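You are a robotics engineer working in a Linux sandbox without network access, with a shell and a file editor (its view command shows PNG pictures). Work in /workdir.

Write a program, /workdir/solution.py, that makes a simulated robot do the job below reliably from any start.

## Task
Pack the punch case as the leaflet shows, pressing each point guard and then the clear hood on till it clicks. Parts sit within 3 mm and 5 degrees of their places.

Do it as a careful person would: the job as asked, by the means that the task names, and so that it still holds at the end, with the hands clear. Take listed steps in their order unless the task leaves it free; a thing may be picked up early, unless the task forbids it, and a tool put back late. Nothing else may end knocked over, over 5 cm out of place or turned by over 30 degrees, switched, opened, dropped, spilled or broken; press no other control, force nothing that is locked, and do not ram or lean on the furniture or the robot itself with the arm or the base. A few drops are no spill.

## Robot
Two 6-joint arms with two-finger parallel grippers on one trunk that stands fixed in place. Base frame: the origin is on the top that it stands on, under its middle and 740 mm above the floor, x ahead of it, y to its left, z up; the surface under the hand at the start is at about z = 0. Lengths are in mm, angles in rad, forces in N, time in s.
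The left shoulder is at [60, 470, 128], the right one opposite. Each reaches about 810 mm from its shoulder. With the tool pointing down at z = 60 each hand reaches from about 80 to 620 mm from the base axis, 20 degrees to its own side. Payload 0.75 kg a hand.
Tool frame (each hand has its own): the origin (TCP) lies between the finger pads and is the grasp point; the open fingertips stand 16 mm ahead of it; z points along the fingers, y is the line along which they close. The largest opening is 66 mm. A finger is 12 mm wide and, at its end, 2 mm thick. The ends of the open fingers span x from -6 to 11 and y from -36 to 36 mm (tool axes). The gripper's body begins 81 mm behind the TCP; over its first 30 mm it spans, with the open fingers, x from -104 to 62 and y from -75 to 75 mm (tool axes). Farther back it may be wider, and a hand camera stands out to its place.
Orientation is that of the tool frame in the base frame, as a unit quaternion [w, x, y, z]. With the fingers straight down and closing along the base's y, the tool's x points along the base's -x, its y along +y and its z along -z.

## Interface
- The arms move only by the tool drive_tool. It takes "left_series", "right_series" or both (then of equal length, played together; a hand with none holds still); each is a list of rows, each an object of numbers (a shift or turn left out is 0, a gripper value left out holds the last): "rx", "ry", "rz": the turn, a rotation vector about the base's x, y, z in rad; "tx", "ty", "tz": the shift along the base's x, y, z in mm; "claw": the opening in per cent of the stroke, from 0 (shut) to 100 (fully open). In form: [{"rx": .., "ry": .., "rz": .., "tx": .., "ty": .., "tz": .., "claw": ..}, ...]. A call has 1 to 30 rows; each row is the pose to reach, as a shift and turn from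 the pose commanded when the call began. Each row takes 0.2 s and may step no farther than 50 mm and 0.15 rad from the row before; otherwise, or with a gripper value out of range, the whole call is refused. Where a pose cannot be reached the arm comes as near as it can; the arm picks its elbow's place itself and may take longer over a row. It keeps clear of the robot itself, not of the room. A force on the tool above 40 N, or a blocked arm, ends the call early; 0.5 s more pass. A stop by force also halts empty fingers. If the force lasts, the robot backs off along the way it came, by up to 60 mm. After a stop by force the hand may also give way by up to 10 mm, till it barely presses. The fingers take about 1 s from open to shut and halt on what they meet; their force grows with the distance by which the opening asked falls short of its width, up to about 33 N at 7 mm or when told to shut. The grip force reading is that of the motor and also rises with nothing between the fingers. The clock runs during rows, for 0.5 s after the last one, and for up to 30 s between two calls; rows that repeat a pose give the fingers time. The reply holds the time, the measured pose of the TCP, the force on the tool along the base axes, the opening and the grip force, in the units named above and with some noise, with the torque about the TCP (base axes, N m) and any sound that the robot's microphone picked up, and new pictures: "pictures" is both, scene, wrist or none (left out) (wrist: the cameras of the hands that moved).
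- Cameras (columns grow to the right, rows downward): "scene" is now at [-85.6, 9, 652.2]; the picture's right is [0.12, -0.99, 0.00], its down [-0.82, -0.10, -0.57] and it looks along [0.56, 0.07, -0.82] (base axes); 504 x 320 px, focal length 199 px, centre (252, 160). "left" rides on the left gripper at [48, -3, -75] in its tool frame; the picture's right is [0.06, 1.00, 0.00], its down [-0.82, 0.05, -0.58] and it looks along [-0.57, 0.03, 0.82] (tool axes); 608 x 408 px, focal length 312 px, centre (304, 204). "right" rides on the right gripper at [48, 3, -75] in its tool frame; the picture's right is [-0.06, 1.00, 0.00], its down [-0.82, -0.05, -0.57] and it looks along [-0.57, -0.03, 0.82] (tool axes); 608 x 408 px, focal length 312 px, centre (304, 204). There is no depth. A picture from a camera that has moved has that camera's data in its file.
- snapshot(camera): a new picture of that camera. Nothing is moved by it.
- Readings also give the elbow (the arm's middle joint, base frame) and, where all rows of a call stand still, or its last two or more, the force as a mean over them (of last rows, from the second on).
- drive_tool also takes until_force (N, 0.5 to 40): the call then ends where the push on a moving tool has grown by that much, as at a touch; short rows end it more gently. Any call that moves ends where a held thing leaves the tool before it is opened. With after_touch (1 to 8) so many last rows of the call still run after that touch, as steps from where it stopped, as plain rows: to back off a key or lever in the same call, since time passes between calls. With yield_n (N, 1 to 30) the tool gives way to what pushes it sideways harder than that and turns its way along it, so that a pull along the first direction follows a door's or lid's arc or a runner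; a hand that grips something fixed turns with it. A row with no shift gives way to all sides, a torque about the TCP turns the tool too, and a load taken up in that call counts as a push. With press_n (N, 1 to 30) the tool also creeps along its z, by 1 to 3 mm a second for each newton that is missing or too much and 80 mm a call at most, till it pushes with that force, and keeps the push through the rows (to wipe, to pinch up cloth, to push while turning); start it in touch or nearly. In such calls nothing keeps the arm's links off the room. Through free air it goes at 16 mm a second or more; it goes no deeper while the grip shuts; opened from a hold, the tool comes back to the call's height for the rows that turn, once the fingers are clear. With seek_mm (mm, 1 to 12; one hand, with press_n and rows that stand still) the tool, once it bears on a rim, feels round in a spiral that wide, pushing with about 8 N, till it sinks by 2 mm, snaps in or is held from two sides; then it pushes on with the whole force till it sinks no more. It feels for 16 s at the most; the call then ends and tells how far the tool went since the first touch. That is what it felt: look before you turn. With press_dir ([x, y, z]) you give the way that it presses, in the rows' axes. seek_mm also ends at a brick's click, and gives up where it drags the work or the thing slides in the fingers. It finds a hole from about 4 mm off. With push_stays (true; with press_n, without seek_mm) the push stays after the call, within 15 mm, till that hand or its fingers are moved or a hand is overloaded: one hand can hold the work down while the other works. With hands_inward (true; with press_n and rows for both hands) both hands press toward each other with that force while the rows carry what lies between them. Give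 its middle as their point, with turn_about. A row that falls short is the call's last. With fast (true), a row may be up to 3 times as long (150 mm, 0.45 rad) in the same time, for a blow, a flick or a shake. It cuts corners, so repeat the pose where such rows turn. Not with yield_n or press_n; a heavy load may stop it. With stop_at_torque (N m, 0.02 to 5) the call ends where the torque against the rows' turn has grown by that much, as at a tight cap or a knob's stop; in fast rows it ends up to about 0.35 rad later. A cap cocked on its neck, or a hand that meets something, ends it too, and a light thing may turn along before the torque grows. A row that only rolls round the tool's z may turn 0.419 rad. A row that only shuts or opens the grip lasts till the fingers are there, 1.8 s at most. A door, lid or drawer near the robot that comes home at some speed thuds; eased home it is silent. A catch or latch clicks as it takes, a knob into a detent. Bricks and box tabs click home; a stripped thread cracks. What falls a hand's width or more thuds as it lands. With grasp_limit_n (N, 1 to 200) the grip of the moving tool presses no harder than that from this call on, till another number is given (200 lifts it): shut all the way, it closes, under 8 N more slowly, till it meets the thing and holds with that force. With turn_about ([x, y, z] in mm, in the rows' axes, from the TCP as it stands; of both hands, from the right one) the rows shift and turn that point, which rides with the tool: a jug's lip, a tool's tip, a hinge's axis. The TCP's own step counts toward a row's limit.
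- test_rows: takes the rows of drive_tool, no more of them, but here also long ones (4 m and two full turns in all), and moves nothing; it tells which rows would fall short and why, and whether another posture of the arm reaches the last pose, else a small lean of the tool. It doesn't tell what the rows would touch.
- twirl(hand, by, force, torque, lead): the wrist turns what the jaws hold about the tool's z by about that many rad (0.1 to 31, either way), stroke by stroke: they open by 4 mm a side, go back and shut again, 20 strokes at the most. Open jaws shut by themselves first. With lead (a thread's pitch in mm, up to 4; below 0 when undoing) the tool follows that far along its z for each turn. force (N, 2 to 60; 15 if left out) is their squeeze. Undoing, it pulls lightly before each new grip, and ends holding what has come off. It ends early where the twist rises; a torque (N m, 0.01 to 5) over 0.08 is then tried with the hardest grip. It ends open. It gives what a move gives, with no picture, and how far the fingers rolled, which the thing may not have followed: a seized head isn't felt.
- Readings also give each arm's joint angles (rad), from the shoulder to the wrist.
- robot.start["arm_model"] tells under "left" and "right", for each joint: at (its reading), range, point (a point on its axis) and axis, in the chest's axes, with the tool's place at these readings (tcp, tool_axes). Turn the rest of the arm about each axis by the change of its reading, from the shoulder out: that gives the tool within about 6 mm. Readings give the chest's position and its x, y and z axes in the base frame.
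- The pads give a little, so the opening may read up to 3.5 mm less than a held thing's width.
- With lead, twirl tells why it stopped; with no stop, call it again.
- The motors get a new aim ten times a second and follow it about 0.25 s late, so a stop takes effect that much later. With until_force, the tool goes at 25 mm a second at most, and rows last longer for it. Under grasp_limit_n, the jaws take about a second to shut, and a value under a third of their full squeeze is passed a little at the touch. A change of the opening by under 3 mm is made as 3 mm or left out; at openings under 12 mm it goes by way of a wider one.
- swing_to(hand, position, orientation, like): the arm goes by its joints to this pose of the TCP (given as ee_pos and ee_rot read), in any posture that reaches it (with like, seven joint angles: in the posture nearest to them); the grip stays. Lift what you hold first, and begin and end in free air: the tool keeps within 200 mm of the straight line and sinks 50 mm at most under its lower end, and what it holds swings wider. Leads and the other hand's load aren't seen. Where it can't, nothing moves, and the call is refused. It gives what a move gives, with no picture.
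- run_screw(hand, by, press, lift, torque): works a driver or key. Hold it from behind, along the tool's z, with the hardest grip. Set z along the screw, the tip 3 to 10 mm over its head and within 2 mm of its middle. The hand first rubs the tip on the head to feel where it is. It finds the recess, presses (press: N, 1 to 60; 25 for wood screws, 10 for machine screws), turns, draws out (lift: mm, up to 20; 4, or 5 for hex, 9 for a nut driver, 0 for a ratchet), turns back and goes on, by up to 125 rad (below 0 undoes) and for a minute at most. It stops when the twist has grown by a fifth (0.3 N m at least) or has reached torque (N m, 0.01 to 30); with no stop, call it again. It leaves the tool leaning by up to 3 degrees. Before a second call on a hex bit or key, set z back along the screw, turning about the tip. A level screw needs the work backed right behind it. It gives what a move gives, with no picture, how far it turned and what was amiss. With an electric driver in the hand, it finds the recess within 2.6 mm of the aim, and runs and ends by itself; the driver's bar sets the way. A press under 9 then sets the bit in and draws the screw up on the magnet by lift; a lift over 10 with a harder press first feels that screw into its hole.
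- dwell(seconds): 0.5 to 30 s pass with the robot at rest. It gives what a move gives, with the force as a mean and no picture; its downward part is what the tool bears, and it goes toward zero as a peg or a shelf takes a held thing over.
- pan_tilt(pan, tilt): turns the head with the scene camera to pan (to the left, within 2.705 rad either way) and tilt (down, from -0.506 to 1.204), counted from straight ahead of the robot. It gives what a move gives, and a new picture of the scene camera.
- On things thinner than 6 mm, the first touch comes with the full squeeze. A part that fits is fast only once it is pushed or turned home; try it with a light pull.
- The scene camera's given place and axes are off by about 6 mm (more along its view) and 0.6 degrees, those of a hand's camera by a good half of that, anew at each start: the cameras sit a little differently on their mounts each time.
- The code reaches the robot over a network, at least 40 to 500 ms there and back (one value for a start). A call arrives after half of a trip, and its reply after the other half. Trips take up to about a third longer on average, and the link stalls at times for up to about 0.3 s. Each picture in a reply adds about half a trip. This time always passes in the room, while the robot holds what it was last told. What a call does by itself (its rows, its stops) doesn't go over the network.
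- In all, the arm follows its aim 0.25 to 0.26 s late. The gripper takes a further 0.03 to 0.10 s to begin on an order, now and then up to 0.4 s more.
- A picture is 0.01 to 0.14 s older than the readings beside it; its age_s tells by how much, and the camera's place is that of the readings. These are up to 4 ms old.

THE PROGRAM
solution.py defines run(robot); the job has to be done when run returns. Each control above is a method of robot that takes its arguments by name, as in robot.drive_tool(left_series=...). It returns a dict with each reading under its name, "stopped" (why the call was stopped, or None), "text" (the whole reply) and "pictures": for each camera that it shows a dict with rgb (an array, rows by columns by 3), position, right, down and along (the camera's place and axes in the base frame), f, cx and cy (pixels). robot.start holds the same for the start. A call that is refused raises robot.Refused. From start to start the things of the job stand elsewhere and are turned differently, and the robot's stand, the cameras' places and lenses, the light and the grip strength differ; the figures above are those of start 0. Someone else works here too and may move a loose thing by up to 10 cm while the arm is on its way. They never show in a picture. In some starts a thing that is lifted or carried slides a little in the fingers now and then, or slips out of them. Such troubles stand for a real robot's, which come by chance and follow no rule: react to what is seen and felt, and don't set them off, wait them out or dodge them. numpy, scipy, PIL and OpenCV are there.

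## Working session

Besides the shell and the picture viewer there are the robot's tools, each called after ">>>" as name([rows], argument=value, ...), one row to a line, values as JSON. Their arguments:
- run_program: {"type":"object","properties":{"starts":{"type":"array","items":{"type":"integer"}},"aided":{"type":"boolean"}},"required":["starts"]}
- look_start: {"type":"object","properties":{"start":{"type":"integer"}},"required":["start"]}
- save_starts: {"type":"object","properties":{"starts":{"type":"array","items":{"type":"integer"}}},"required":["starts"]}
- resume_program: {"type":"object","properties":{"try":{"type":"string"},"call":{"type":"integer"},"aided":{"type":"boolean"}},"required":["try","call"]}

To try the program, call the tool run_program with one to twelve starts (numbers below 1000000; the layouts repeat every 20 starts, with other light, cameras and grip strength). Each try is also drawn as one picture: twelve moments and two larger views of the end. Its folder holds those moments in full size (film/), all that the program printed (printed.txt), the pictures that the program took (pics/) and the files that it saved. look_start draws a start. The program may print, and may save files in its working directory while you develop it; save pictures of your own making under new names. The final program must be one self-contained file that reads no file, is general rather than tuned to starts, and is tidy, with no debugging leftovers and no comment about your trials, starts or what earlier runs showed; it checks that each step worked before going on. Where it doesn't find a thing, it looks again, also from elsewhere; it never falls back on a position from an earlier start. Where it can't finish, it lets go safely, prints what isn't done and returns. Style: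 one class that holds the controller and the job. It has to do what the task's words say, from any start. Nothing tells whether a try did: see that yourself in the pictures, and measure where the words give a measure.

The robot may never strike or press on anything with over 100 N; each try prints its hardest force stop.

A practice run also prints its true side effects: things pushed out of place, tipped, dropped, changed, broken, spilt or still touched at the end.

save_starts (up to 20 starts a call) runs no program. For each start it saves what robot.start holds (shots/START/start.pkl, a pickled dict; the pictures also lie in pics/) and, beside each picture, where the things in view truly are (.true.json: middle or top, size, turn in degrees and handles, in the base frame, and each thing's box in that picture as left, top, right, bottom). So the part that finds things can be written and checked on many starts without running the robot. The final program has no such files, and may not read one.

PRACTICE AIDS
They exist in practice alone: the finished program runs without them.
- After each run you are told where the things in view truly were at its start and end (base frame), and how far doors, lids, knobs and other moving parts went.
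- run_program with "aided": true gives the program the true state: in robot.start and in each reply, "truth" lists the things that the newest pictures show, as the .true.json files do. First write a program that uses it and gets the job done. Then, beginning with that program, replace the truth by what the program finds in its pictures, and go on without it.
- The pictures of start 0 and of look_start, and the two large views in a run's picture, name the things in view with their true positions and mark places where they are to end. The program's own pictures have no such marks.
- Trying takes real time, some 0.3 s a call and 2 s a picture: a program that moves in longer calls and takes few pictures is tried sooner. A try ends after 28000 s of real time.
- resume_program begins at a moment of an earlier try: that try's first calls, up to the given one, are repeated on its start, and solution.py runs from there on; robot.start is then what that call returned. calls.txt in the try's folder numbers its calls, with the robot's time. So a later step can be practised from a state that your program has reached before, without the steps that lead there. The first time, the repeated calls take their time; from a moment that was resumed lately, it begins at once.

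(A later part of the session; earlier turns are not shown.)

```bash
cd /workdir; cat src/t_job.py src/o_stock.py src/n_look.py
```

```text
    # ------------------------------------------------------------ the job

    def next_part(self, kind):
        """The loose part of this kind that is best taken, looked at closely."""
        looked = []
        while True:
            parts = [part for part in self.loose if part.kind is kind]
            doubtful = [part for part in self.loose if kind in PUNCHES and part.kind in PUNCHES
                        and not any(part is other for other in looked)]
            if not parts and not doubtful:
                raise RuntimeError(f"no {kind.name} is to be seen")
            part = (max(parts, key=lambda part: max(self.ease(part, part), -20) + 20 * part.support) if parts
                    else min(doubtful, key=lambda part: part.support))
            self.inspect(part)
            looked.append(part)
            if part.kind is kind:
                return part

    def make_room(self, thing, slot):
        """Moves the neighbour aside that keeps the hands from a thing; if none is to blame, allows a closer shave."""
        near = sorted((other for other in [self.hood, *self.loose] if other is not thing),
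                      key=lambda other: gap_to(solids_of(other)[0], thing.centre))[:3]
        if not self.plan(thing, slot, *near):
            self.slack = min(self.slack + 1.25, 2.5)
            return
        other = next((other for other in near if self.plan(thing, slot, other)), near[0])
        if other is self.hood:
            self.upright_hood()
        else:
            self.inspect(other)
        here, moves = self.choices(other, other), []
        for place in self.resting_places(other):
            move = best_move(here, self.choices(other, place))
            if move and norm(place.centre - thing.centre) > 130:
                moves.append((move.worth + 0.2 * min(self.elbow_room(other, place), 120), move, place))
        if not moves:
            raise RuntimeError(f"no way to move the {other.kind.name} aside")
        _, move, place = max(moves, key=lambda row: row[0])
        self.take(other, move)
        self.set_down(move.arm, place)

    def elbow_room(self, thing, place):
        """How far the thing would be, at this place, from the case and the other loose parts."""
        solid = solids_of(new_thing(thing.kind, place.centre, place.axes))[0]
        return gap_to(solid, np.vstack([HOLES, *(part.centre for part in self.loose if part is not thing)])).min()

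    def check(self, index):
        """Looks at a slot from two sides and returns the thing in it."""
        slot, views = SLOTS[index], []
        for _ in range(4):
            self.look_round(self.packed.get(index) or new_thing(slot.kind, slot.centre, slot.axes), views)
            if len(views) > 1 and self.find_in(index, views):
                return self.packed[index]
        raise RuntimeError(f"the {slot.kind.name} is not in its place")

    def fetch(self, index):
        """Gets a slot's thing into it, by way of other places where it can't go there at once."""
        slot, self.slack = SLOTS[index], 0
        for _ in range(7):
            thing = self.upright_hood() if index == LAST else self.next_part(slot.kind)
            move = self.plan(thing, slot)
            if not move:
                self.make_room(thing, slot)
            elif not move.to:
                self.shift(thing, move)
            elif move.to is not slot:
                self.take(thing, move)
                self.set_down(move.arm, move.to)
            else:
                self.take(thing, move)
                self.clicks = 0
                self.insert(move.arm, slot)
                self.packed[index], self.loose = thing, [other for other in self.loose if other is not thing]
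                if index == LAST:
                    self.hood, self.hood_put_on = None, True
                return
        raise RuntimeError(f"no way to get the {slot.kind.name} to its place")

    def fill(self, index):
        """Puts a slot's thing in, presses it home, and sees that it sits right."""
        slot = SLOTS[index]
        if index not in self.packed:
            self.fetch(index)
        for attempt in range(3):
            if index == LAST and not self.clicks:
                self.level_hood(slot)
            proud = (self.check(index).centre - slot.centre)[2]
            if proud < 2 and (self.clicks or not slot.snaps or (attempt == 2 and proud < 0.3)):
                self.clicks = 0
                self.done.add(index)
                return
            if attempt < 2:
                self.press(self.packed[index], slot)
        raise RuntimeError(f"the {slot.kind.name} does not go home")

    def come_clear(self, arm):
        """Backs a hand out of whatever it was doing, and puts down what it still holds."""
        if arm.held and arm.opening < 3:
            arm.held = None
        if not arm.held:
            self.grip(arm, arm.opening + GAPE)
        if self.room(arm, arm.q)[0] < 20:
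            self.rise(arm, 45 + (SLOTS[LAST].free if arm.held and arm.held.kind is HOOD else 0))
        if arm.held:
            self.set_down(arm)

    def let_down(self, arm):
        """Lowers what the hand holds where it is, till something bears it, and lets go."""
        if arm.held:
            self.descend(arm, 350)
            self.let_go(arm)

    def recover(self):
        """Frees both hands after a setback."""
        for arm in sorted(self.arms, key=lambda arm: bool(arm.held)):
            for step in (self.come_clear, self.come_clear, self.let_down):
                if self.attempt(step, arm):
                    break

    def attempt(self, step, *things):
        """Runs a step. False, with a word on why, if it could not be done."""
        try:
            step(*things)
        except self.troubles as trouble:
            print(f"setback: {trouble}")
            return False
        return True

    def advance(self):
        """Fills the next slot. At first and after a setback it looks over the table before."""
        if not self.world.origin.any():
            self.find_world()
        if self.setbacks or not self.views:
            self.take_stock()
        self.fill(min(set(range(len(SLOTS))) - self.done))

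    def pack(self):
        """Fills the slots in the leaflet's order, and sends the arms home."""
        while len(self.done) < len(SLOTS) and self.setbacks <= PATIENCE:
            self.setbacks = 0 if self.attempt(self.advance) else self.setbacks + 1
            if self.setbacks:
                self.recover()
        for arm in self.arms:
            self.attempt(self.park, arm)
        missing = [slot.kind.name for index, slot in enumerate(SLOTS) if index not in self.done]
        print("not done: " + ", ".join(missing) if missing else "the case is packed")
    # ------------------------------------------------------------ knowing what lies where

    def take_stock(self):
        """Looks over the whole table and finds the leaflet, the hood and every part anew."""
        self.views = []
        for arm in self.arms:
            self.park(self.other(arm))
            self.survey(arm, 8)
        self.park(self.arms[1])
        # What both shoulders are off by is an error in the board's place, which the hands see better than the head.
        shift = (self.arms[0].fit[9:12] + self.arms[1].fit[9:12]) * [0.5, 0.5, 0]
        for place in (self.world.origin, *(arm.fit[9:12] for arm in self.arms)):
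            place -= shift
        self.leaflet, last_seen, self.hood, self.loose = find_leaflet(self.views), self.hood, None, []
        self.packed.pop(LAST, None)
        hood = find_hood(self.views, self.leaflet, self.scenery())
        if self.hood_put_on and not (hood and norm(hood.centre[:2]) > 30):
            self.packed[LAST] = new_thing(HOOD, SLOTS[LAST].centre, np.eye(3))
            return
        self.hood, self.hood_put_on = hood or last_seen, False
        if not self.hood:
            raise RuntimeError("the hood is not to be seen")
        for index, slot in enumerate(SLOTS[:LAST]):
            views = views_of(slot.centre + (slot.kind in PUNCHES) * 12 * UP, self.views, self.scenery(), 6)
            if index not in self.packed or not self.still_there(self.packed[index], views, *self.packed.values()):
                if slot.on is None or slot.on in self.packed:
                    self.find_in(index, views)
                if index not in self.packed:
                    self.done.discard(index)
        wanted = [slot.kind for index, slot in enumerate(SLOTS) if index not in self.packed]
        self.loose = [part for part in find_parts(self.views, self.scenery())
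                      if part.support > 0.65 or part.kind in wanted]
        for part in self.loose:
            part.views = views_of(part.centre, self.views, self.scenery(part), 3)

    def find_in(self, index, views):
        """Books the slot's thing as packed, be it not yet pressed home, if the pictures show it there."""
        slot = SLOTS[index]
        self.packed.pop(index, None)
        blockers = self.scenery(*self.packed.values(), self.hood) if index == LAST else self.scenery()
        found = [fit_pose(new_thing(slot.kind, slot.centre + height * UP, slot.axes), views,
                          spread_of(1.5, [1, 1, 3]), (3, 2, 1.5, 1), blockers) for height in (0, 4, 8)]
        thing = max(found, key=lambda thing: thing.support)
        if thing.support > 0.4 and norm((thing.centre - slot.centre)[:2]) < 3 and angle(thing.axes[:, 2], UP) < 5 * DEG:
            self.packed[index] = thing
        return index in self.packed

    def still_there(self, thing, views, *without):
        """False if the pictures show the thing's place without it."""
        check = fit_pose(Bag(**vars(thing)), views, spread_of(2, 1), (2.5, 1.5), self.scenery(thing, *without))
        return check.sought < 14 or check.support > 0.25

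    def inspect(self, part):
        """Looks closely at a loose part: what it is, how it lies, and which end is its top."""
        options = rests(PUNCHES, 0, 90) if part.kind in PUNCHES else rests([part.kind], 0, 55, 90)
        views, older, shown = [], part.views[:3], np.zeros(2)

        def merit(ways):
            ends = (np.clip(ways @ part.axes[:, 2:] * [-1, 1], 0, 0.8) ** 2 / (1 + 2 * shown)).max(1) + 0.02
            return (ends if part.kind in GUARDS else norm(ways[:, :2])) * (0.2 + freshness(ways, part.centre, views))

        for _ in range(4):
            view = self.look_at(self.arms, part, (120, 200), merit)
            if not view:
                break
            views.append(view)
            spot = part.centre + part.kind.pieces[0][2] * part.axes[:, 2]
            seen = identify(spot, options, views + older, self.scenery(part))
            if not seen or not self.still_there(seen, [view], part):
                raise RuntimeError(f"the {part.kind.name} is not where it was")
            part.kind, part.centre, part.axes, part.support = seen.kind, seen.centre, seen.axes, seen.support
            part.views, sure = views + older[:1], True
            if part.kind in GUARDS:
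                bore, shown = hollowness(part, views, self.scenery(part))
                bore = np.where(shown > 0.4, bore, 0.06)
                sure = bore.max() > 0.2 or shown.min() > 1 or (shown.max() > 1 and len(views) > 1 and not lies(part))
                if bore[1] > bore[0]:
                    part.axes, shown = part.axes @ rot_y(np.pi), shown[::-1]
            if sure and len(part.views) > 1:
                return
        if not views:
            raise RuntimeError(f"cannot get a look at the {part.kind.name}")

    def inspect_hood(self):
        """Looks at the loose hood from three sides."""
        hood, views = self.hood, []
        for _ in range(3):
            self.look_round(hood, views)
        seen = hood_near(hood.centre, lengthwise(hood), lies(hood), views, self.scenery(hood))
        if not seen:
            self.hood = None
            raise RuntimeError("the hood is not where it was")
        hood.centre, hood.support, hood.views = seen.centre, seen.support, views
        hood.axes = seen.axes @ rot_y(np.pi * (seen.axes[:, 2] @ hood.axes[:, 2] < 0))
        return hood
    # ------------------------------------------------------------ looking

    def find_world(self):
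        """Parks both arms and finds the board with the scene camera."""
        for arm in self.arms:
            self.follow(arm, paced(arm.hand, arm.q, PARKED), opening=STROKE)
            self.renew_aim(arm)
        for pan, tilt in ((0, 1.05), (0.25, 0.9), (-0.25, 0.9), (0, 1.2)):
            world = locate_world(new_view(self.robot.pan_tilt(pan=pan, tilt=tilt)["pictures"]["scene"]))
            if world:
                self.world.origin, self.world.axes = world.origin, world.axes
                return
        raise RuntimeError("the board is not to be seen")

    def view_from(self, arm):
        """The hand's picture in the last reply, located in the world."""
        view, other = new_view(self.reply["pictures"][arm.hand]), self.other(arm)
        view.arm, view.q, view.opening = arm, arm.q, arm.opening
        view.clear = finger_mask(arm, arm.opening)
        view.blockers = robot_stand(self.world) + arm_solids(true_arm(other, other.q), other.opening)
        things = [self.hood, *self.packed.values(), *(self.in_hand(some) for some in self.arms if some.held)]
        view.screens = [solid for thing in filter(None, things) for solid in solids_of(thing)]
        sight = sight_of(arm, view)
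        view.rings = ring_mask(view)
        if sight:
            arm.sights.append(sight)
            recalibrate(arm)
            colour = board_colour(view)
            if colour is not None:
                arm.board_colours.append(colour)
                arm.gain = np.float32(BOARD_COLOUR / np.median(arm.board_colours, 0))
        return view

    def picture(self, arm):
        self.grip(arm, None, pictures="wrist")
        return self.view_from(arm)

    def lookouts(self, arm, targets, distances, margin):
        """Postures, with their camera poses, from which the hand's camera has one of the targets in view."""
        pick, count = self.random.uniform, 12000
        axes = tool_axes(pick(-np.pi, np.pi, count), pick(-1.1, 0.9, count))
        sights = axes @ rot_y(-pick(0.35, 0.85, count))
        at = targets[self.random.integers(len(targets), size=count)] - pick(*distances, count)[:, None] * sights[..., 2]
        q = joints_for(arm, at - axes @ arm.lens_at, axes)
        able = np.flatnonzero(joint_room(q) > 0.05)
        able = able[self.room(arm, q[able], self.balls(arm, STROKE)) > margin][:300]
        clear = finger_mask(arm, STROKE)
        return q[able], [Bag(**{**vars(arm.lens), "at": a, "axes": b, "clear": clear})
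                         for a, b in zip(at[able], axes[able] @ arm.lens_axes)]

    def look_from(self, arm, q, corners=None):
        self.travel(arm, q, 22, STROKE, "wrist", corners)
        return self.view_from(arm)

    def vantages(self, arm, thing, points, distances, merit, margin):
        """Postures from which the camera shows these points of a thing, with the worth of each."""
        q, lenses = self.lookouts(arm, points.mean(0)[None], distances, margin)
        if not lenses:
            return []
        eyes = np.array([lens.at for lens in lenses])
        hidden = np.any([hides(solid, eyes[:, None], points) for solid in self.solids(arm, thing)], 0)
        shown = (np.array([in_sight(lens, project(lens, points)) for lens in lenses]) & ~hidden).mean(1)
        anchors = np.array([min(in_sight(lens, project(lens, FIXED_EDGES[0][::4])).sum() / 30, 1) for lens in lenses])
        worth = shown ** 2 * merit(unit(eyes - thing.centre)) * 200 / norm(eyes - thing.centre)
        worth *= (1 + 0.3 * anchors) / (1 + 0.06 * np.abs(q - arm.q).max(1))
        return [(worth[k], arm, q[k]) for k in np.argsort(-worth)[:4]]

    def look_at(self, arms, thing, distances, merit, margin=22, points=None):
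        """A picture of the thing, from the direction of most merit that one of these arms can get to; or None."""
        points = skin(thing) if points is None else points
        options = [option for arm in arms for option in self.vantages(arm, thing, points, distances, merit, margin)]
        for search in (False, True):
            for worth, arm, q in sorted(options, key=lambda option: -option[0])[:2 if search else None]:
                corners = worth > 0.01 and self.route(arm, q, 22, STROKE, search)
                if corners:
                    return self.look_from(arm, q, corners)
        return None

    def look_round(self, thing, views):
        """Adds a picture of the thing from a new side. The hood shows best from high up, against the board."""
        distances, steep = ((230, 340), 3) if thing.kind is HOOD else ((160, 260), 0)
        views += filter(None, [self.look_at(self.arms, thing, distances, lambda ways: (1.3 * ways[:, 2]) ** steep
                                            * norm(ways[:, :2]) * (0.1 + freshness(ways, thing.centre, views)))])

    def survey(self, arm, count):
        """Takes pictures of the arm's side of the table, each from where it adds the most."""
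        cells = np.stack(grid(np.arange(-280, 200, 30.0), np.arange(-440, 441, 30.0), [15.0]), -1)
        worth = np.where(gap_to(BOARD, cells) < 100, 1.0, 0.4) * (cells[:, 1] * SIDE[arm.hand] < 60)
        pick = self.random.uniform
        targets = np.c_[pick(-170, 170, 1500), -SIDE[arm.hand] * pick(-20, 360, 1500), np.full(1500, 15)]
        q, lenses = self.lookouts(arm, targets, (250, 330), 38)
        axes, screens = np.array([lens.axes for lens in lenses]), solids_of(self.hood) if self.hood else []

        def shown(view):
            return visible(view, cells, screens) * np.clip((330 / norm(cells - view.at)) ** 3, 0, 1)

        shows = np.array([shown(lens) for lens in lenses])
        anchored = np.array([visible(lens, HOLES).sum() >= 5 and visible(lens, FIXED_EDGES[0]).sum() > 300
                             for lens in lenses])
        for _ in range(count):
            score = shows @ (worth * 0.45 ** sum((shown(view) for view in self.views), np.zeros(len(cells))))
            for view in self.views:
                score *= np.clip(norm(turn_of(axes @ view.axes.T)) / 0.9, 0.1 if view.arm is arm else 1, 1)
            score *= np.where(anchored | (len(arm.sights) >= 5), 1, 0.01) / (1 + 0.08 * np.abs(q - arm.q).max(1))
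            self.views.append(self.look_from(arm, q[score.argmax()]))
        if len(arm.sights) < 4:
            raise RuntimeError(f"the {arm.hand} hand's camera does not find the board")
        views = [view for view in self.views if view.arm is arm]
        for view in views:
            view.clear = finger_mask(arm, view.opening)
        if len(arm.sights) <= len(views):
            arm.sights = list(filter(None, (sight_of(arm, view) for view in views)))
            recalibrate(arm)
```

```bash
cd /workdir; cat src/p_hands.py src/r_hood.py
```

```text
    # ------------------------------------------------------------ planning moves

    def chance(self, shape):
        """After setbacks choices are partly left to chance, so that another way gets tried."""
        return self.random.normal(0, min(self.setbacks, 3), shape)

    def choices(self, thing, pose, *without):
        """For both arms and every hold, how well the hand can have the thing at this pose."""
        solids = self.scenery(thing, *without) + out_of_bounds(self.world)
        return [stances(arm, pose, holds, solids, self.slack, self.chance)
                for arm in self.arms for holds in holds_of(thing.kind)]

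    def ease(self, thing, pose, *without):
        """The worth of the best hold on a thing at this pose."""
        return max(some.worth.max() for some in self.choices(thing, pose, *without))

    def free_spots(self, thing, count, along=np.zeros(3)):
        """Level places on the board or the table with much room for the thing, which reaches so far along."""
        reach = (HOOD.size[0] if thing.kind is HOOD else thing.kind.half) + 14
        spots = np.stack(grid(np.arange(-210, 121, 10.0), np.arange(-350, 351, 10.0), [0.0]), -1)
        line = np.linspace(-1, 1, 7 if along.any() else 1)[:, None] * along
        heights = ground(spots[:, None] + (line[:, None] + reach * heading(np.arange(8) * np.pi / 4)).reshape(-1, 3))
        spots[:, 2] = heights.max(1)
        room = np.min([gap_to(solid, spots[:, None] + line + height * UP).min(1) for height in (8, 70)
                       for solid in off_floor(self.scenery(thing)) + out_of_bounds(self.world)], 0)
        worth = np.minimum(room, reach + 55) - 0.04 * norm(spots[:, :2]) + 0.5 * spots[:, 2]
        ahead = spots @ self.world.axes[0] + self.world.origin[0] > 80
        able, chosen = (np.ptp(heights, axis=1) == 0) & (room > reach + 8) & ahead, []
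        while able.any() and len(chosen) < count:
            chosen.append(spots[able][worth[able].argmax()])
            able &= norm(spots - chosen[-1]) > 110
        return chosen

    def resting_places(self, thing):
        """Free places where the thing may be stood or laid down."""
        kind, turns = thing.kind, rot_z(np.arange(8) * np.pi / 4)
        if kind is HOOD:
            return [Bag(centre=spot + kind.half * UP, axes=axes) for axes in turns[:4]
                    for spot in self.free_spots(thing, 3, 85 * axes[:, 1])]
        lying = [(axes @ rot_y(np.pi / 2), kind.radius) for axes in turns if kind is not CANISTER]
        return [Bag(centre=spot + height * UP, axes=axes) for spot in self.free_spots(thing, 5)
                for axes, height in [(np.eye(3), kind.half), *lying]]

    def plan(self, thing, slot, *without):
        """The next move for a thing: to its slot, or else to a place from which it is better taken."""
        here, there = self.choices(thing, thing, *without), self.choices(thing, lowest_pose(slot), *without)
        best = best_move(here, there)
        if best:
            best.to = slot
        if best and best.worth > 14:
            return best
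        for place in self.resting_places(thing) if best_move(here, here) else ():
            between = self.choices(thing, place, *without)
            first, second = best_move(here, between), best_move(between, there)
            if first:
                both = (first.worth, second.worth if second else -60)
                first.to, first.worth = place, 0.7 * min(both) + 0.3 * max(both) - 12 + 4 * place.axes[2, 2]
                best = first if not best or first.worth > best.worth else best
        return best or (self.plan_shift(thing, *without) if thing.kind in GUARDS and lies(thing) else None)

    def plan_shift(self, guard, *without):
        """A grip at any angle on a lying guard, and a short low way to where a proper hold reaches it; or None."""
        span = np.hypot(guard.kind.radius, guard.kind.half)
        ball = new_thing(Bag(radius=span, half=STROKE, grip_at=0.0), guard.centre, np.eye(3))
        here = self.choices(ball, ball, guard, *without)
        move, ways = best_move(here, here), []
        if not move:
            return None
        tcp, axes = tool_for(ball.centre, move.axes, move.hold.centre, move.hold.axes)
        balls = np.vstack([finger_balls(2 * span + GAPE), GRIPPER, [*move.hold.centre, span]])
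        solids = off_floor(self.scenery(guard, *without)) + out_of_bounds(self.world)
        around = heading(np.arange(12) * np.pi / 6)
        for shift in np.vstack([distance * around for distance in (35, 70, 110, 160)]):
            floor = ground(guard.centre + shift + (span + 14) * around)
            shift[2] = floor[0] + guard.kind.radius - guard.centre[2]
            corners = np.array([18 * UP, shift * [1, 1, 0] + 18 * UP, shift])
            stops = [0 * UP, *corners, shift + 50 * way_out(axes)]
            path = np.vstack([np.linspace(a, b, 12) for a, b in zip(stops, stops[1:])])
            room = self.room(move.arm, joints_for(move.arm, tcp + path, axes), balls, solids)
            if np.ptp(floor) == 0 and floor[0] <= BOARD_TOP and room.min() > min(room[0], 5) - 1:
                poses = [Bag(centre=guard.centre + shift, axes=rot_z(a * DEG) @ guard.axes) for a in (-40, 0, 40)]
                ways.append((min(self.ease(guard, pose, *without) for pose in poses) - 0.03 * norm(shift), corners))
        worth, move.corners = max(ways, key=lambda way: way[0], default=(-np.inf, None))
        move.to, move.axes, move.hold.axes = None, guard.axes, axes.T @ guard.axes
        return move if worth > -np.inf else None

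    def target(self, arm, places):
        """The best pose at one of these places for the thing as it now sits in the fingers; or None."""
        holds = Bag(centre=arm.hold.centre[None], axes=arm.hold.axes[None], width=arm.hold.width,
                    rolls=holds_of(arm.held.kind)[0].rolls)
        solids = self.scenery() + out_of_bounds(self.world)
        ways = [(stances(arm, lowest_pose(place), holds, solids, 2, self.chance), place) for place in places]
        ways = [(way.worth[0] - 0.01 * norm(place.centre - arm.held.centre), way, place) for way, place in ways]
        worth, way, place = max(ways, key=lambda row: row[0], default=(-np.inf, None, None))
        return Bag(centre=place.centre.copy(), axes=way.axes[0]) if worth > -np.inf else None

    # ------------------------------------------------------------ taking and putting

    def hover(self, arm, tcp, axes, **options):
        """Travels to a pose of the tool; the other arm leaves first if it is close to there."""
        goal, other = joints_for(arm, tcp, axes), self.other(arm)
        if joint_room(goal) < -0.08:
            raise RuntimeError("out of reach")
        if self.room(arm, goal, solids=arm_solids(true_arm(other, other.q), STROKE))[0] < 35:
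            self.park(other)
        self.travel(arm, goal, **options)

    def close_on(self, thing, move):
        """Looks at the thing once more from above, lowers the open fingers round it, and shuts them."""
        arm, hold, roll = move.arm, move.hold, thing.axes.T @ move.axes
        pads = hold.centre + thing.kind.grip_at * hold.axes[:, 2]
        tcp, axes = tool_for(thing.centre, thing.axes @ roll, hold.centre, hold.axes)
        rise = max(top_of(thing) + 26 - tcp[2], 28)
        self.hover(arm, tcp + rise * way_out(axes), axes, opening=hold.width + 24, pictures="wrist")
        view = self.view_from(arm)
        if not self.still_there(thing, [view]):
            raise RuntimeError(f"the {thing.kind.name} is not where it was")
        fit_pose(thing, thing.views + [view], rest_spread(thing), (1.5, 1), self.scenery(thing))
        tcp, axes = tool_for(thing.centre, thing.axes @ roll, hold.centre, hold.axes)
        self.slide(arm, tcp + 0.7 * rise * way_out(axes), axes, opening=hold.width + GAPE + 4 * (thing.kind is HOOD))
        self.settle(arm, tcp + 0.7 * rise * way_out(axes), axes, pads, 1.5, 3, 2 * DEG)
        self.slide(arm, tcp + 3 * way_out(axes), axes)
        self.settle(arm, tcp, axes, pads, 0.8, 0.7, 1.2 * DEG if thing.kind is HOOD else 2 * DEG)
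        self.grip(arm, 0)
        self.grip(arm, 0)

    def shift(self, guard, move):
        """Moves a lying guard a short way, low over the ground, however it turns between the fingers."""
        arm = move.arm
        self.close_on(guard, move)
        if arm.opening < guard.kind.radius:
            raise RuntimeError(f"the fingers did not close on the {guard.kind.name}")
        now, arm.held, arm.hold = true_arm(arm, arm.q), guard, move.hold
        for corner in move.corners + 2 * UP:
            self.slide(arm, now.tcp + corner, now.axes)
        self.lower(arm, true_arm(arm, arm.q).tcp[2] - now.tcp[2] - move.corners[-1, 2])
        self.let_go(arm)

    def take(self, thing, move):
        """Grips the thing and lifts it."""
        arm, hold = move.arm, move.hold
        self.close_on(thing, move)
        if not -3.6 < arm.opening - hold.width < 1:
            raise RuntimeError(f"the fingers did not close on the {thing.kind.name}")
        now, was = true_arm(arm, arm.q), thing.centre
        squared = np.array([0, 1, 0] if abs(hold.axes[1, 2]) > 0.5 else [1, 0, 1])
        arm.held, arm.hold = thing, Bag(centre=(was - now.tcp) @ now.axes * [1, 0, 1], width=hold.width,
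                                        axes=align(hold.axes[:, 2], thing.axes[:, 2] @ now.axes * squared) @ hold.axes)
        self.slide(arm, now.tcp + 40 * UP, now.axes, pictures="wrist")
        self.glance(arm)
        risen = (self.in_hand(arm).centre - was)[2]
        if risen < 6:
            self.let_go(arm)
            raise RuntimeError(f"the {thing.kind.name} slid through the fingers")
        if risen < 30:
            self.slide(arm, now.tcp + (78 - risen) * UP, now.axes)

    def see_hold(self, arm, views):
        """The held thing's pose, from the hand's own picture and any others taken in its present pose."""
        thing, tool = self.in_hand(arm), true_arm(arm, arm.q)
        if arm.opening < 3:
            raise RuntimeError(f"the {thing.kind.name} has slipped out")
        seen = (held_hood(thing, tool, views[0]) if thing.kind is HOOD
                else held_part(thing, tool, views, self.scenery(), self.packed.values()))
        return seen, norm(seen.centre - thing.centre) > 3 or angle(seen.axes[:, 2], thing.axes[:, 2]) > 6 * DEG

    def glance(self, arm):
        """Checks the hold in the hand's last picture, and measures it if it seems to have slid. True if it has."""
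        return self.see_hold(arm, [self.view_from(arm)])[1] and self.watch(arm)

    def watch(self, arm):
        """Measures the hold; a part's also with the other hand, from across the fingers. True if it has slid."""
        thing, across = self.in_hand(arm), true_arm(arm, arm.q).axes[:, 1]
        points = skin(thing)
        points = np.repeat(points, np.where(points[:, 2] < thing.centre[2] - 2, 4, 1), 0)
        side = thing.kind is not HOOD and self.look_at([self.other(arm)], thing, (150, 300),
                                                       lambda ways: 0.05 + (ways @ across) ** 2, 26, points)
        seen, slid = self.see_hold(arm, [self.picture(arm)] + ([side] if side else []))
        now = true_arm(arm, arm.q)
        arm.hold.centre, arm.hold.axes = (seen.centre - now.tcp) @ now.axes, now.axes.T @ seen.axes
        return slid

    def dip(self, arm, q, depth):
        """The step of the shoulder, which moves most smoothly, that lowers the tool by the depth."""
        return np.eye(6)[1] * depth / -jacobian(arm.hand, q)[2, 1]

    def lower(self, arm, depth):
        path = np.linspace(arm.q, arm.q + self.dip(arm, arm.q, depth), int(abs(depth) / 2.5) + 2)
        self.follow(arm, path[1:], free=False)

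    def descend(self, arm, depth):
        """Lowers the tool in short steps till something bears it, by this depth at most."""
        heights = [self.fingertip(arm)[2]]
        while heights[0] - heights[-1] < depth - 2 and (len(heights) < 3 or heights[-3] - heights[-1] > 3.5):
            self.lower(arm, 5)
            heights.append(self.fingertip(arm)[2])

    def over(self, arm, target, height):
        """The tool's pose that holds the thing at this height over its target."""
        return tool_for(target.centre + height * UP, target.axes, arm.hold.centre, arm.hold.axes)

    def height(self, arm, target):
        return self.in_hand(arm).centre[2] - target.centre[2]

    def sink(self, arm, target, heights):
        """Lowers the held thing through these heights over its target, till something bears it."""
        for height in heights:
            self.slide(arm, *self.over(arm, target, height), step=3, free=False)
            if self.height(arm, target) > height + 2.5:
                break

    def bring(self, arm, choices, height):
        """Takes the held thing to this height over a place from the first list that suits its hold.

        The hold is measured on the way, and the way is planned anew if the thing has slid.
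        """
        for _ in range(4):
            target = next(filter(None, (self.target(arm, places) for places in choices)), None)
            if not target:
                raise RuntimeError(f"the {arm.held.kind.name} sits badly in the fingers")
            self.hover(arm, *self.over(arm, target, height + 25), pictures="wrist")
            if not self.glance(arm):
                self.slide(arm, *self.over(arm, target, height))
                if not self.watch(arm):
                    return target
        raise RuntimeError(f"the {arm.held.kind.name} keeps sliding in the fingers")

    def set_down(self, arm, place=None):
        """Puts the held thing down on this level place, or on or just over another if that suits the hold no longer."""
        others = [[Bag(centre=some.centre + gap * UP, axes=some.axes) for some in self.resting_places(arm.held)]
                  for gap in (0, 5, 12)]
        target = self.bring(arm, [[place]] * bool(place) + others, 14)
        self.slide(arm, *self.over(arm, target, 7))
        tilt = (0.7 if arm.held.kind is HOOD else 1.2) * DEG
        self.settle(arm, *self.over(arm, target, 5), arm.hold.centre, 2, 1, tilt)
        self.lower(arm, self.height(arm, target) + 1.5)
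        self.let_go(arm)

    def insert(self, arm, slot):
        """Lowers the held thing into its slot as far as it goes freely. If it bears on a rim, it pecks about."""
        thing, target = arm.held, self.bring(arm, [[slot]], slot.free + 7)
        if slot.free > slot.entry:
            self.settle(arm, *self.over(arm, target, slot.free + 7), arm.hold.centre, 1.2, 3, 0.7 * DEG)
            self.slide(arm, *self.over(arm, target, slot.entry + 7))
            self.watch(arm)
        across = unit(cross(true_arm(arm, arm.q).axes[:, 1], UP))
        for attempt, (aside, along) in enumerate(PECKS):
            if attempt % 4 == 1 and self.watch(arm):
                target = self.bring(arm, [[slot]], slot.entry + 7) if slot.free == slot.entry else target
            target.centre = slot.centre + aside * across + along * cross(UP, across)
            q = joints_for(arm, *self.over(arm, target, slot.entry))
            above = true_arm(arm, q - self.dip(arm, q, 3))
            foot = arm.hold.centre - thing.kind.half * arm.hold.axes[:, 2]
            self.settle(arm, above.tcp, above.axes, foot, 0.35, 1.2, 0.35 * DEG if thing.kind is HOOD else 1 * DEG)
            self.lower(arm, self.height(arm, target) - slot.entry + 8)
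            inside = slot.entry - (4 if slot.snaps else 5)
            if inside < self.height(arm, target) < slot.entry - 2 and not slot.snaps:
                # The shoulder lowers on an arc, on which a part may stall against the hole's wall.
                self.sink(arm, target, [slot.entry - 11])
            if self.height(arm, target) < inside:
                self.sink(arm, target, slot.steps)
                return self.let_go(arm)
            for lift in (8, 11, 14):
                self.lower(arm, -lift)
                if self.height(arm, target) > slot.entry + 1:
                    break
        raise RuntimeError(f"the {thing.kind.name} does not go in")

    def let_go(self, arm):
        """Opens the fingers a little and draws them up."""
        thing, now = self.in_hand(arm), true_arm(arm, arm.q)
        self.follow(arm, arm.q, free=False)
        self.grip(arm, arm.hold.width + GAPE)
        arm.held, thing.views = None, []
        self.slide(arm, now.tcp + max(top_of(thing) + 30 - now.tcp[2], 30) * way_out(now.axes), now.axes)

    def touch(self, point, depth):
        """Lowers shut fingertips onto a point and aims them this far below it. Returns the arm."""
        arm = min(self.arms, key=lambda arm: norm(true_arm(arm, arm.q).shoulder - point))
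        away = point - true_arm(arm, arm.q).shoulder
        for lean in np.arange(0, 25, 4) * DEG:
            axes = tool_axes(np.arctan2(away[1], away[0]), lean)
            tcp = point - axes @ FINGERTIP
            if joints_for(arm, tcp, axes)[2] > 1.15:
                break
        self.hover(arm, tcp + 28 * UP, axes, opening=2)
        self.slide(arm, tcp + 7 * UP, axes)
        self.settle(arm, tcp + 5 * UP, axes, FINGERTIP, 0.8, 1.5, 2 * DEG)
        self.lower(arm, self.fingertip(arm)[2] - point[2] + depth)
        return arm

    def fingertip(self, arm, point=FINGERTIP):
        now = true_arm(arm, arm.q)
        return now.tcp + now.axes @ point

    def rise(self, arm, height):
        now = true_arm(arm, arm.q)
        self.slide(arm, now.tcp + height * way_out(now.axes), now.axes)

    def press(self, thing, slot):
        """Presses on the top of the thing in a slot, harder and harder, till it clicks or must be home."""
        top = thing.centre + thing.kind.half * thing.axes[:, 2] + max((slot.centre - thing.centre)[2] + 1, 0) * UP
        arm, clicks = self.touch(top, 1), self.clicks
        touching, give = arm.aim, self.push(arm, arm.q, FINGERTIP, -UP)
        for force in range(6, 37 if slot.snaps else 12, 5):
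            aim = touching + force * give
            going = self.drive([(arm, np.vstack([np.linspace(arm.aim, aim, 5)[1:], [aim] * 3]))])
            if self.clicks > clicks or not going:
                break
        self.drive([(arm, np.linspace(arm.aim, touching - self.dip(arm, arm.q, 3), 7)[1:])])
        self.rise(arm, 35)

    # ------------------------------------------------------------ standing the hood up

    def upright_hood(self):
        """Finds the hood, and turns it over till it stands on its open side."""
        for _ in range(7):
            hood = self.inspect_hood()
            if not hood.facing:
                hood.axes = hood.axes @ rot_y(0 if self.closed_on_top(hood) else np.pi)
                hood.facing = True
            if hood.axes[2, 2] > 0.9:
                return hood
            self.swing_hood(hood, self.plan_swing(hood))
        raise RuntimeError("the hood cannot be stood up")

    def closed_on_top(self, hood):
        """Whether the hood's z points to its closed side: felt if it stands, else judged from its sides."""
        if lies(hood):
            views = hood.views

            def merit(ways):
                return np.abs(ways @ hood.axes[:, 2]) * ways[:, 2] * (0.1 + freshness(ways, hood.centre, views))

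            for _ in range(3):
                views += filter(None, [self.look_at(self.arms, hood, (220, 320), merit)])
            return closed_side(hood, views, off_floor(self.scenery(hood))) > 0
        top = hood.centre + HOOD.half * UP
        arm = self.touch(top, 8)
        closed = self.fingertip(arm)[2] > top[2] - 4
        self.rise(arm, 40)
        return closed == (hood.axes[2, 2] > 0)

    def best_pinch(self, swing, solids):
        """The way to hold the hands that leaves the most room for this swing of the hood, with its worth."""
        rows, ends, best = np.vstack(swing.legs)[::4], np.array([swing.legs[0][0], swing.legs[-1][-1]]), (-np.inf, None)
        for pinch in PINCHES:
            cost = 5 * (pinch.lean + abs(pinch.skew) + abs(pinch.tip)) - 30 * pinch.roll - self.chance(())
            q = [np.vstack([joints_for(arm, *pinch_pose(arm.hand, pinch, some, out)[:2]) for some, out in
                            ((rows, 0), (ends, 15), (ends + 50 * RISE, 15))]) for arm in self.arms]
            least, needed = min(14, 100 * joint_room(np.array(q)).min() + 5), max(3, best[0] + cost)
            for arm, path in zip(self.arms, q):
                if least > needed:
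                    least = min(least, self.room(arm, path, self.balls(arm, STROKE), solids).min())
            if least > needed and swings_free(pinch, swing):
                best = (least - cost, pinch)
        return best

    def swings(self, hood, top, spots):
        """The ways to bring this face of the hood to the top and the hood to one of the spots, with their worth."""
        solids, plans = self.scenery(hood) + out_of_bounds(self.world), []
        fitted = self.choices(hood, lowest_pose(SLOTS[LAST]))
        for spot in spots:
            swing = swing_of(hood, top, spot)
            rows, balls = np.vstack(swing.legs), held_balls(HOOD, -swing.pivot, np.eye(3))
            middles = rows[:, None, :3] + balls[:, :3] @ back(swing.axes(rows))
            room = np.min([gap_to(solid, middles) - balls[:, 3] for solid in off_floor(solids)], (0, 2))
            if room.min() < -4 or room[rows[:, 4] == 1].min() < 4 or np.ptp(ground(middles[-1])) > 0:
                continue
            worth, swing.pinch = self.best_pinch(swing, solids)
            if swing.pinch:
                standing = Bag(centre=rows[-1, :3] * [1, 1, 0] + (ground(rows[-1, :3]) + HOOD.half) * UP,
                               axes=rot_z(rows[-1, 3]))
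                onward = best_move(self.choices(hood, standing), fitted)
                worth += 0.4 * (min(onward.worth, 25) if onward else -20) - 0.01 * norm(rows[-1, :2] - rows[0, :2])
                plans.append((worth + 0.6 * min(room[-1], 30), swing))
        return plans

    def plan_swing(self, hood):
        """The best quarter turn of the hood towards upright; with no room for one, a move to a better spot."""
        tops, anywhere = [UP] if lies(hood) else np.array([[1.0, 0, 0], [-1.0, 0, 0]]), (None, *STANDING_SPOTS)
        elsewhere = STANDING_SPOTS[norm((STANDING_SPOTS - hood.centre)[:, :2]) > 30]
        plans = ([plan for top in tops for plan in self.swings(hood, top, anywhere)]
                 or self.swings(hood, np.round(hood.axes[2]), elsewhere)
                 or (lies(hood) and self.swings(hood, -UP, anywhere)))
        if not plans:
            raise RuntimeError("no room to take the hood by its ends")
        return max(plans, key=lambda plan: plan[0])[1]

    def both(self, pinch, rows, forces, out=0.0):
        """Takes both hands along rows of the pivot's way, squeezing with these forces. Returns where the pads are."""
        aims, corners, forces = [], [], np.interp(np.arange(len(rows) + 4), [0, len(rows)], forces)
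        for arm in self.arms:
            tcp, axes, corner = pinch_pose(arm.hand, pinch, rows, out)
            path, inward = joints_for(arm, tcp, axes), SIDE[arm.hand] * rot_z(rows[:, 3])[..., 1]
            pushes = np.array([self.push(arm, q, corner, way) for q, way in zip(path, inward)])
            aims.append((arm, self.leads(arm, path)[0] + forces[:, None] * pushes[[0, *range(len(rows)), -1, -1, -1]]))
            corners.append(corner)
        if not self.drive(aims):
            raise RuntimeError(self.trouble)
        return np.array([self.fingertip(arm, corner) for arm, corner in zip(self.arms, corners)])

    def swing_hood(self, hood, swing):
        """Lifts the hood between the hands, so that it swings round, and lowers it till it stands."""
        pinch, row, views = swing.pinch, swing.legs[0][0], []
        for arm in self.arms:
            self.hover(arm, *pinch_pose(arm.hand, pinch, row + 50 * RISE, 15)[:2], opening=STROKE, pictures="wrist")
            views.append(self.view_from(arm))
        if not self.still_there(hood, views):
            raise RuntimeError("the hood is not where it was")
        for arm in self.arms:
            self.slide(arm, *pinch_pose(arm.hand, pinch, row + 2 * RISE, 12)[:2])
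            self.settle(arm, *pinch_pose(arm.hand, pinch, row, 7), 1.2, 1.2, 2 * DEG)
        self.both(pinch, np.array([row] * 6), (0, 0), np.linspace(6, 0, 6)[:, None])
        pads = self.both(pinch, np.array([row] * 6), (0, SQUEEZE))

        def holds():
            return abs(norm(pads[0] - pads[1]) - 2 * HOOD.size[1]) < 6

        for leg in swing.legs:
            if holds():
                pads, row = self.both(pinch, leg, (SQUEEZE, SQUEEZE)), leg[-1]
        while holds() and (pads[:, 2] - row[2]).min() < 5 and row[2] > ground(row[:3]) + 20:
            pads, row = self.both(pinch, np.linspace(row, row - 4 * RISE, 3), (SQUEEZE, SQUEEZE)), row - 4 * RISE
        held, row = holds(), np.r_[row[:2], pads[:, 2].mean(), row[3:]]
        self.both(pinch, np.array([row] * 4), (SQUEEZE, 0))
        self.both(pinch, np.array([row] * 6), (0, 0), np.linspace(1, 15, 6)[:, None])
        if held:
            end = swing.legs[-1][-1]
            self.hood = new_thing(HOOD, end[:3] - swing.axes(end) @ swing.pivot, swing.axes(end))
            self.hood.facing = lies(self.hood)
        for arm in self.arms:
            arm.aim_known = False
            self.slide(arm, *pinch_pose(arm.hand, pinch, row + 50 * RISE, 15)[:2])
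        if not held:
            raise RuntimeError("the hood is not between the hands")

    def level_hood(self, slot):
        """Feels whether one end of the hood rides on the foot, and if so wiggles it that way till it drops."""
        top = slot.centre + [0, 40, HOOD.half]
        arm = self.touch(top + 14 * UP, -3)
        self.descend(arm, 23)
        proud, now, steps = self.fingertip(arm)[2] - top[2], true_arm(arm, arm.q), np.arange(1, 25)
        if proud > 4.5:
            shifts = np.c_[3 * np.sin(steps * np.pi / 4), 0.6 * steps * np.sign(proud - slot.entry / 2), 0 * steps]
            aims = self.leads(arm, joints_for(arm, now.tcp + shifts, now.axes))[0]
            self.drive([(arm, aims + self.push(arm, arm.q, FINGERTIP, -10 * UP))])
        self.rise(arm, 35)
```

```bash
cd /workdir; head -c 2500 truth.txt; echo; cat src/h_grasp.py | sed -n 1,123p; cat dev/sub.py
```

```text
--- 0
   case foot              [290.0, 10.0, 27.0] [220.0, 58.0, 30.0] yaw -90.0 tilt 0 [12.0, 42.0] 
   clear case hood        [395.0, 10.0, 53.0] [213.0, 51.0, 81.0] yaw -90.0 tilt 0 [12.0, 93.0] 
   green point guard      [324.0, -263.0, 24.0] [20.0, 20.0, 23.0] yaw -16.0 tilt 0 [12.0, 35.0] 
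   green point guard      [328.0, -179.0, 24.0] [20.0, 20.0, 23.0] yaw 23.0 tilt 0 [12.0, 35.0] 
   large order punch      [393.0, 242.0, 47.0] [20.0, 20.0, 70.0] yaw -75.0 tilt 0 [12.0, 82.0] 
   large order punch      [407.0, 166.0, 47.0] [20.0, 20.0, 70.0] yaw 115.0 tilt 0 [12.0, 82.0] 
   medium order punch     [264.0, 263.0, 48.0] [17.0, 17.0, 70.0] yaw -90.0 tilt 0 [13.0, 83.0] 
   medium order punch     [316.0, 167.0, 48.0] [17.0, 17.0, 70.0] yaw -90.0 tilt 0 [13.0, 83.0] 
   punch case board       [310.0, 10.0, 11.0] [580.0, 260.0, 22.0] yaw -90.0 tilt 0 [0.0, 22.0] 
   punch case leaflet     [575.0, 10.0, 133.0] [420.0, 193.0, 265.0] yaw -90.0 tilt 0 [0.0, 265.0] 
   red point guard        [154.0, -38.0, 7.0] [14.0, 14.0, 23.0] yaw 150.0 tilt 90 [-1.0, 15.0] 
   silica gel canister    [463.0, -103.0, 20.0] [22.0, 22.0, 48.0] yaw -157.0 tilt 61 [-2.0, 43.0] 
   small order punch      [264.0, 167.0, 48.0] [14.0, 14.0, 70.0] yaw -90.0 tilt 0 [13.0, 83.0] 
   small order punch      [316.0, 215.0, 48.0] [14.0, 14.0, 70.0] yaw -90.0 tilt 0 [13.0, 83.0] 
   yellow point guard     [162.0, -142.0, 8.0] [17.0, 17.0, 23.0] yaw -9.0 tilt 90 [0.0, 17.0] 
   yellow point guard     [398.0, -166.0, 20.0] [17.0, 17.0, 23.0] yaw -96.0 tilt 90 [12.0, 29.0] 
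--- 1
   case foot              [190.0, 10.0, 27.0] [220.0, 58.0, 30.0] yaw -90.0 tilt 0 [12.0, 42.0] 
   clear case hood        [295.0, 10.0, 53.0] [213.0, 51.0, 81.0] yaw -90.0 tilt 0 [12.0, 93.0] 
   green point guard      [249.0, -272.0, 24.0] [20.0, 20.0, 23.0] yaw 18.0 tilt 0 [12.0, 35.0] 
   green point guard      [286.0, -125.0, 24.0] [20.0, 20.0, 23.0] yaw 107.0 tilt 0 [12.0, 35.0] 
   large order punch      [231.0, 292.0, 47.0] [20.0, 20.0, 70.0] yaw -93.0 tilt 0 [12.0, 82.0] 
   large order punch      [338.0, 183.0, 47.0] [20.0, 20.0, 70.0] yaw -39.0 tilt 0 [12.0, 82.0] 
   medium order punch     [164.0, 263.0, 48.0] [17.0, 17.0, 70.0] yaw -90.0 tilt 0 [13.0, 83.0] 
   medium order punch     [216.0, 167.0, 48.0] [17.0, 17.0, 70.0] yaw -90.0 tilt 0 [13.0, 83.0] 
   punch case leaflet     [468.0, -7.0, 133.0] [420.0, 193.0, 265.0] yaw -90.0 tilt 0 [0.0, 265.0] 
   red point guard        [93.0, -342.0, 7.0] [14.0


# ---------------------------------------------------------------- ways to hold a thing

PAD_MIDDLE, GAPE = 4.0, 11.0
FINGERTIP = np.array([PAD_MIDDLE, 0.0, 16.0])


def holds_of(kind):
    """Families of poses of a thing in the tool's frame, each with the width between the pads."""
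    def family(width, axes, deep, grip_at, worth, roll_step):
        return Bag(centre=np.c_[0 * deep + PAD_MIDDLE, 0 * deep, deep] - grip_at * axes[..., 2], axes=axes,
                   width=width, worth=worth - 0.5 * (deep - 7), rolls=np.arange(0, 360, roll_step) * DEG)

    if kind is HOOD:
        lean = np.array([0, 12, 24, 36, -12, -24, -36]) * DEG
        return [family(2 * HOOD.size[0], rot_y(np.pi - lean) @ rot_z(np.pi / 2), np.full(7, 7.0), HOOD.grip_at, 0, 180)]
    leans = np.array([0, 12, 24, 33, 41, 49, 57, 66, 78, 90, 114, 123, 131, 139]) * DEG
    depths = np.array([7, 9.5, 11.5])
    lean, deep = grid(np.r_[leans, -leans[1:]], depths)
    families = [family(2 * kind.radius, rot_y(np.pi - lean), deep, kind.grip_at, 0, 10)]
    if 2 * kind.half + GAPE < STROKE:
        way, deep = grid((-1, 1), depths)
        families.append(family(2 * kind.half, rot_x(way * np.pi / 2), deep, 0.0, -2, 10))
    return families


def tool_for(centre, axes, hold_centre, hold_axes):
    """The tool's pose that gives a thing this pose when it is held in this way."""
    tool = axes @ back(hold_axes)
    return centre - apply(tool, hold_centre), tool


def way_out(axes):
    """The steepest way up on which open fingers pass what lies between them."""
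    return unit(UP - axes[..., 1] * axes[..., 2:, 1])


def stances(arm, pose, holds, solids, slack=0.0, chance=lambda shape: 0.0):
    """For each hold the worth of the best way to have the thing at this pose, and its axes in that way."""
    rolled = pose.axes @ rot_z(holds.rolls)
    tcp, axes = tool_for(pose.centre, rolled, holds.centre[:, None], holds.axes[:, None])
    q, balls = joints_for(arm, tcp, axes), np.vstack([finger_balls(holds.width + GAPE), GRIPPER])
    balls[:, 3] += np.maximum(-balls[:, 2], 0) / 35 - slack
    joints = joint_room(q) + 0.03 * slack
    able = (joints > 0) & (np.abs(axes[..., 2, 1]) < 0.55 + 0.03 * slack)
    able[able] = clearance(true_arm(arm, q[able]), balls, FLOORS, 1.0) > 0.7
    room, solids = np.full(able.shape, 10.0), off_floor(solids) + [BOARD_SIDES] * bool(ground(pose.centre) == 0)
    for rise in (0, 22, 50):
        higher = joints_for(arm, tcp + rise * way_out(axes), axes)
        joints = np.minimum(joints, joint_room(higher) + 0.03 * slack)
        able &= joints > 0
        room[able] = np.minimum(room[able], clearance(true_arm(arm, higher[able]), balls, solids, 10.0))
        able &= room > 1
    tilt, slant = angle(axes[..., 2], -UP) / (45 * DEG), np.abs(axes[..., 2, 1])
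    worth = 6 * np.log(np.maximum(room, 1)) + 12 * np.minimum(joints, 0.35) - 3 * tilt ** 2 - 8 * slant
    worth = np.where(able, worth - 0.3 * np.abs(q[..., 5]) + chance(able.shape), -np.inf)
    return Bag(arm=arm, holds=holds, worth=worth.max(1), axes=rolled[worth.argmax(1)])


def best_move(here, there):
    """The best way to take a thing, given the stances where it is and where it is to go; or None."""
    moves = []
    for a, b in zip(here, there):
        worth = a.worth + b.worth + a.holds.worth
        k = worth.argmax()
        if worth[k] > -np.inf:
            moves.append(Bag(worth=worth[k], arm=a.arm, axes=a.axes[k],
                             hold=Bag(centre=a.holds.centre[k], axes=a.holds.axes[k], width=a.holds.width)))
    return max(moves, key=lambda move: move.worth, default=None)


def lowest_pose(place):
    """The pose at which a thing is let go at a place."""
    return Bag(centre=place.centre + getattr(place, "steps", [0])[-1] * UP, axes=place.axes)


# The hood on its side is too wide for one hand. Each hand presses the corner of one pad on an end of
# it, near the face that is to be on top, and it swings round under its own weight as they lift it.
# Friction holds it short of hanging straight, so the hands then roll on a little.
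SQUEEZE, PIVOT_INSET = 9.5, 10.0
HOOD_BALANCE, RISE = np.array([0.0, 0.0, 8.0]), np.eye(6)[2]
STANDING_SPOTS = np.stack(grid((-85.0, 82.0, 100.0, 116.0), (-40.0, 0.0, 40.0), [0.0]), -1)
PINCHES = [Bag(roll=roll, lean=lean, skew=skew, twist=twist, tip=tip) for roll, lean, skew, twist, tip in
           np.transpose(grid((22, 12), (35, 43), (20, 32, -20), (-90, 90), (0, -7, 7, -14, 14, -22))) * DEG]


def swing_of(hood, top, spot=None):
    """How the hood comes to rest with this face up, on a spot or where it is.

    Gives the pivot's way as legs of rows (place, yaw, share of the swing, share of the hands' roll),
    and the hood's axes by rows.
    """
    pivot = HOOD_BALANCE + top * (np.abs(top) @ HOOD.size - PIVOT_INSET - top @ HOOD_BALANCE)
    start, yaw, reach = hood.centre + hood.axes @ pivot, lengthwise(hood), norm((HOOD.size + np.abs(pivot))[::2])
    square = rot_z(-yaw) @ hood.axes
    swing = turn_of(align(square @ top, UP))
    roll = np.round(swing[1] / (np.pi / 2)) / 2
    end = np.r_[start[:2], 0, yaw, 1, roll] if spot is None else np.r_[spot, 0, 1, roll]
    end[2] = ground(end[:3]) + 2 * np.abs(top) @ HOOD.size - PIVOT_INSET
    high = max(ground(start), ground(end[:3])) + reach + 12
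    corners = np.array([[*start, yaw, 0, -roll], [*start[:2], high, yaw, 1, -roll], [*end[:2], high, *end[3:]], end])
    legs = [np.linspace(a, b, int(norm((b - a) / [6, 6, 4, 0.03, 1, 0.1])) + 3) for a, b in zip(corners, corners[1:])]
    return Bag(pivot=pivot, legs=legs, axes=lambda rows: rot_z(rows[..., 3]) @ turn(rows[..., 4:5] * swing) @ square)


def pinch_pose(hand, pinch, rows, out=0.0):
    """Poses of a tool whose outer pad is on, or so far off, the hood's end along these rows; and the pad's corner."""
    s, level = SIDE[hand], rot_z(rows[..., 3])
    axes = rot_y(pinch.tip) @ tool_axes(s * (np.pi / 2 - pinch.skew), pinch.lean) @ rot_z(s * pinch.twist)
    corner = FINGERTIP + np.sign(s * axes[1]) * [4.5, -STROKE / 2, 0]
    axes = level @ rot_y(pinch.roll * rows[..., 5]) @ axes
    return rows[..., :3] - s * (HOOD.size[1] + out) * level[..., 1] - axes @ corner, axes, corner


def swings_free(pinch, swing):
    """True if the hood, as it swings, misses all of the hand but the finger that holds it."""
    rows = np.vstack(swing.legs[:2])[::2]
    tcp, axes, corner = pinch_pose("left", pinch, rows)
    balls = np.vstack([finger_balls(STROKE), GRIPPER])
    balls = balls[norm(balls[:, :3] - corner) > 30]
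    local = (tcp[:, None] + balls[:, :3] @ back(axes) - rows[:, None, :3]) @ swing.axes(rows) + swing.pivot
    return (gap_to(box(np.zeros(3), HOOD.size), local) - balls[:, 3]).min() > 4
def sub(f,a,b,n=1):
    f='/workdir/'+f; s=open(f).read(); assert s.count(a)>=1,(f,a); open(f,'w').write(s.replace(a,b) if n==0 else s.replace(a,b,n))
def between(f,a,z,b):
    """replace from marker a up to (not including) marker z"""
    f='/workdir/'+f; s=open(f).read(); i=s.index(a); j=s.index(z,i) if z else len(s); open(f,'w').write(s[:i]+b+s[j:])
```

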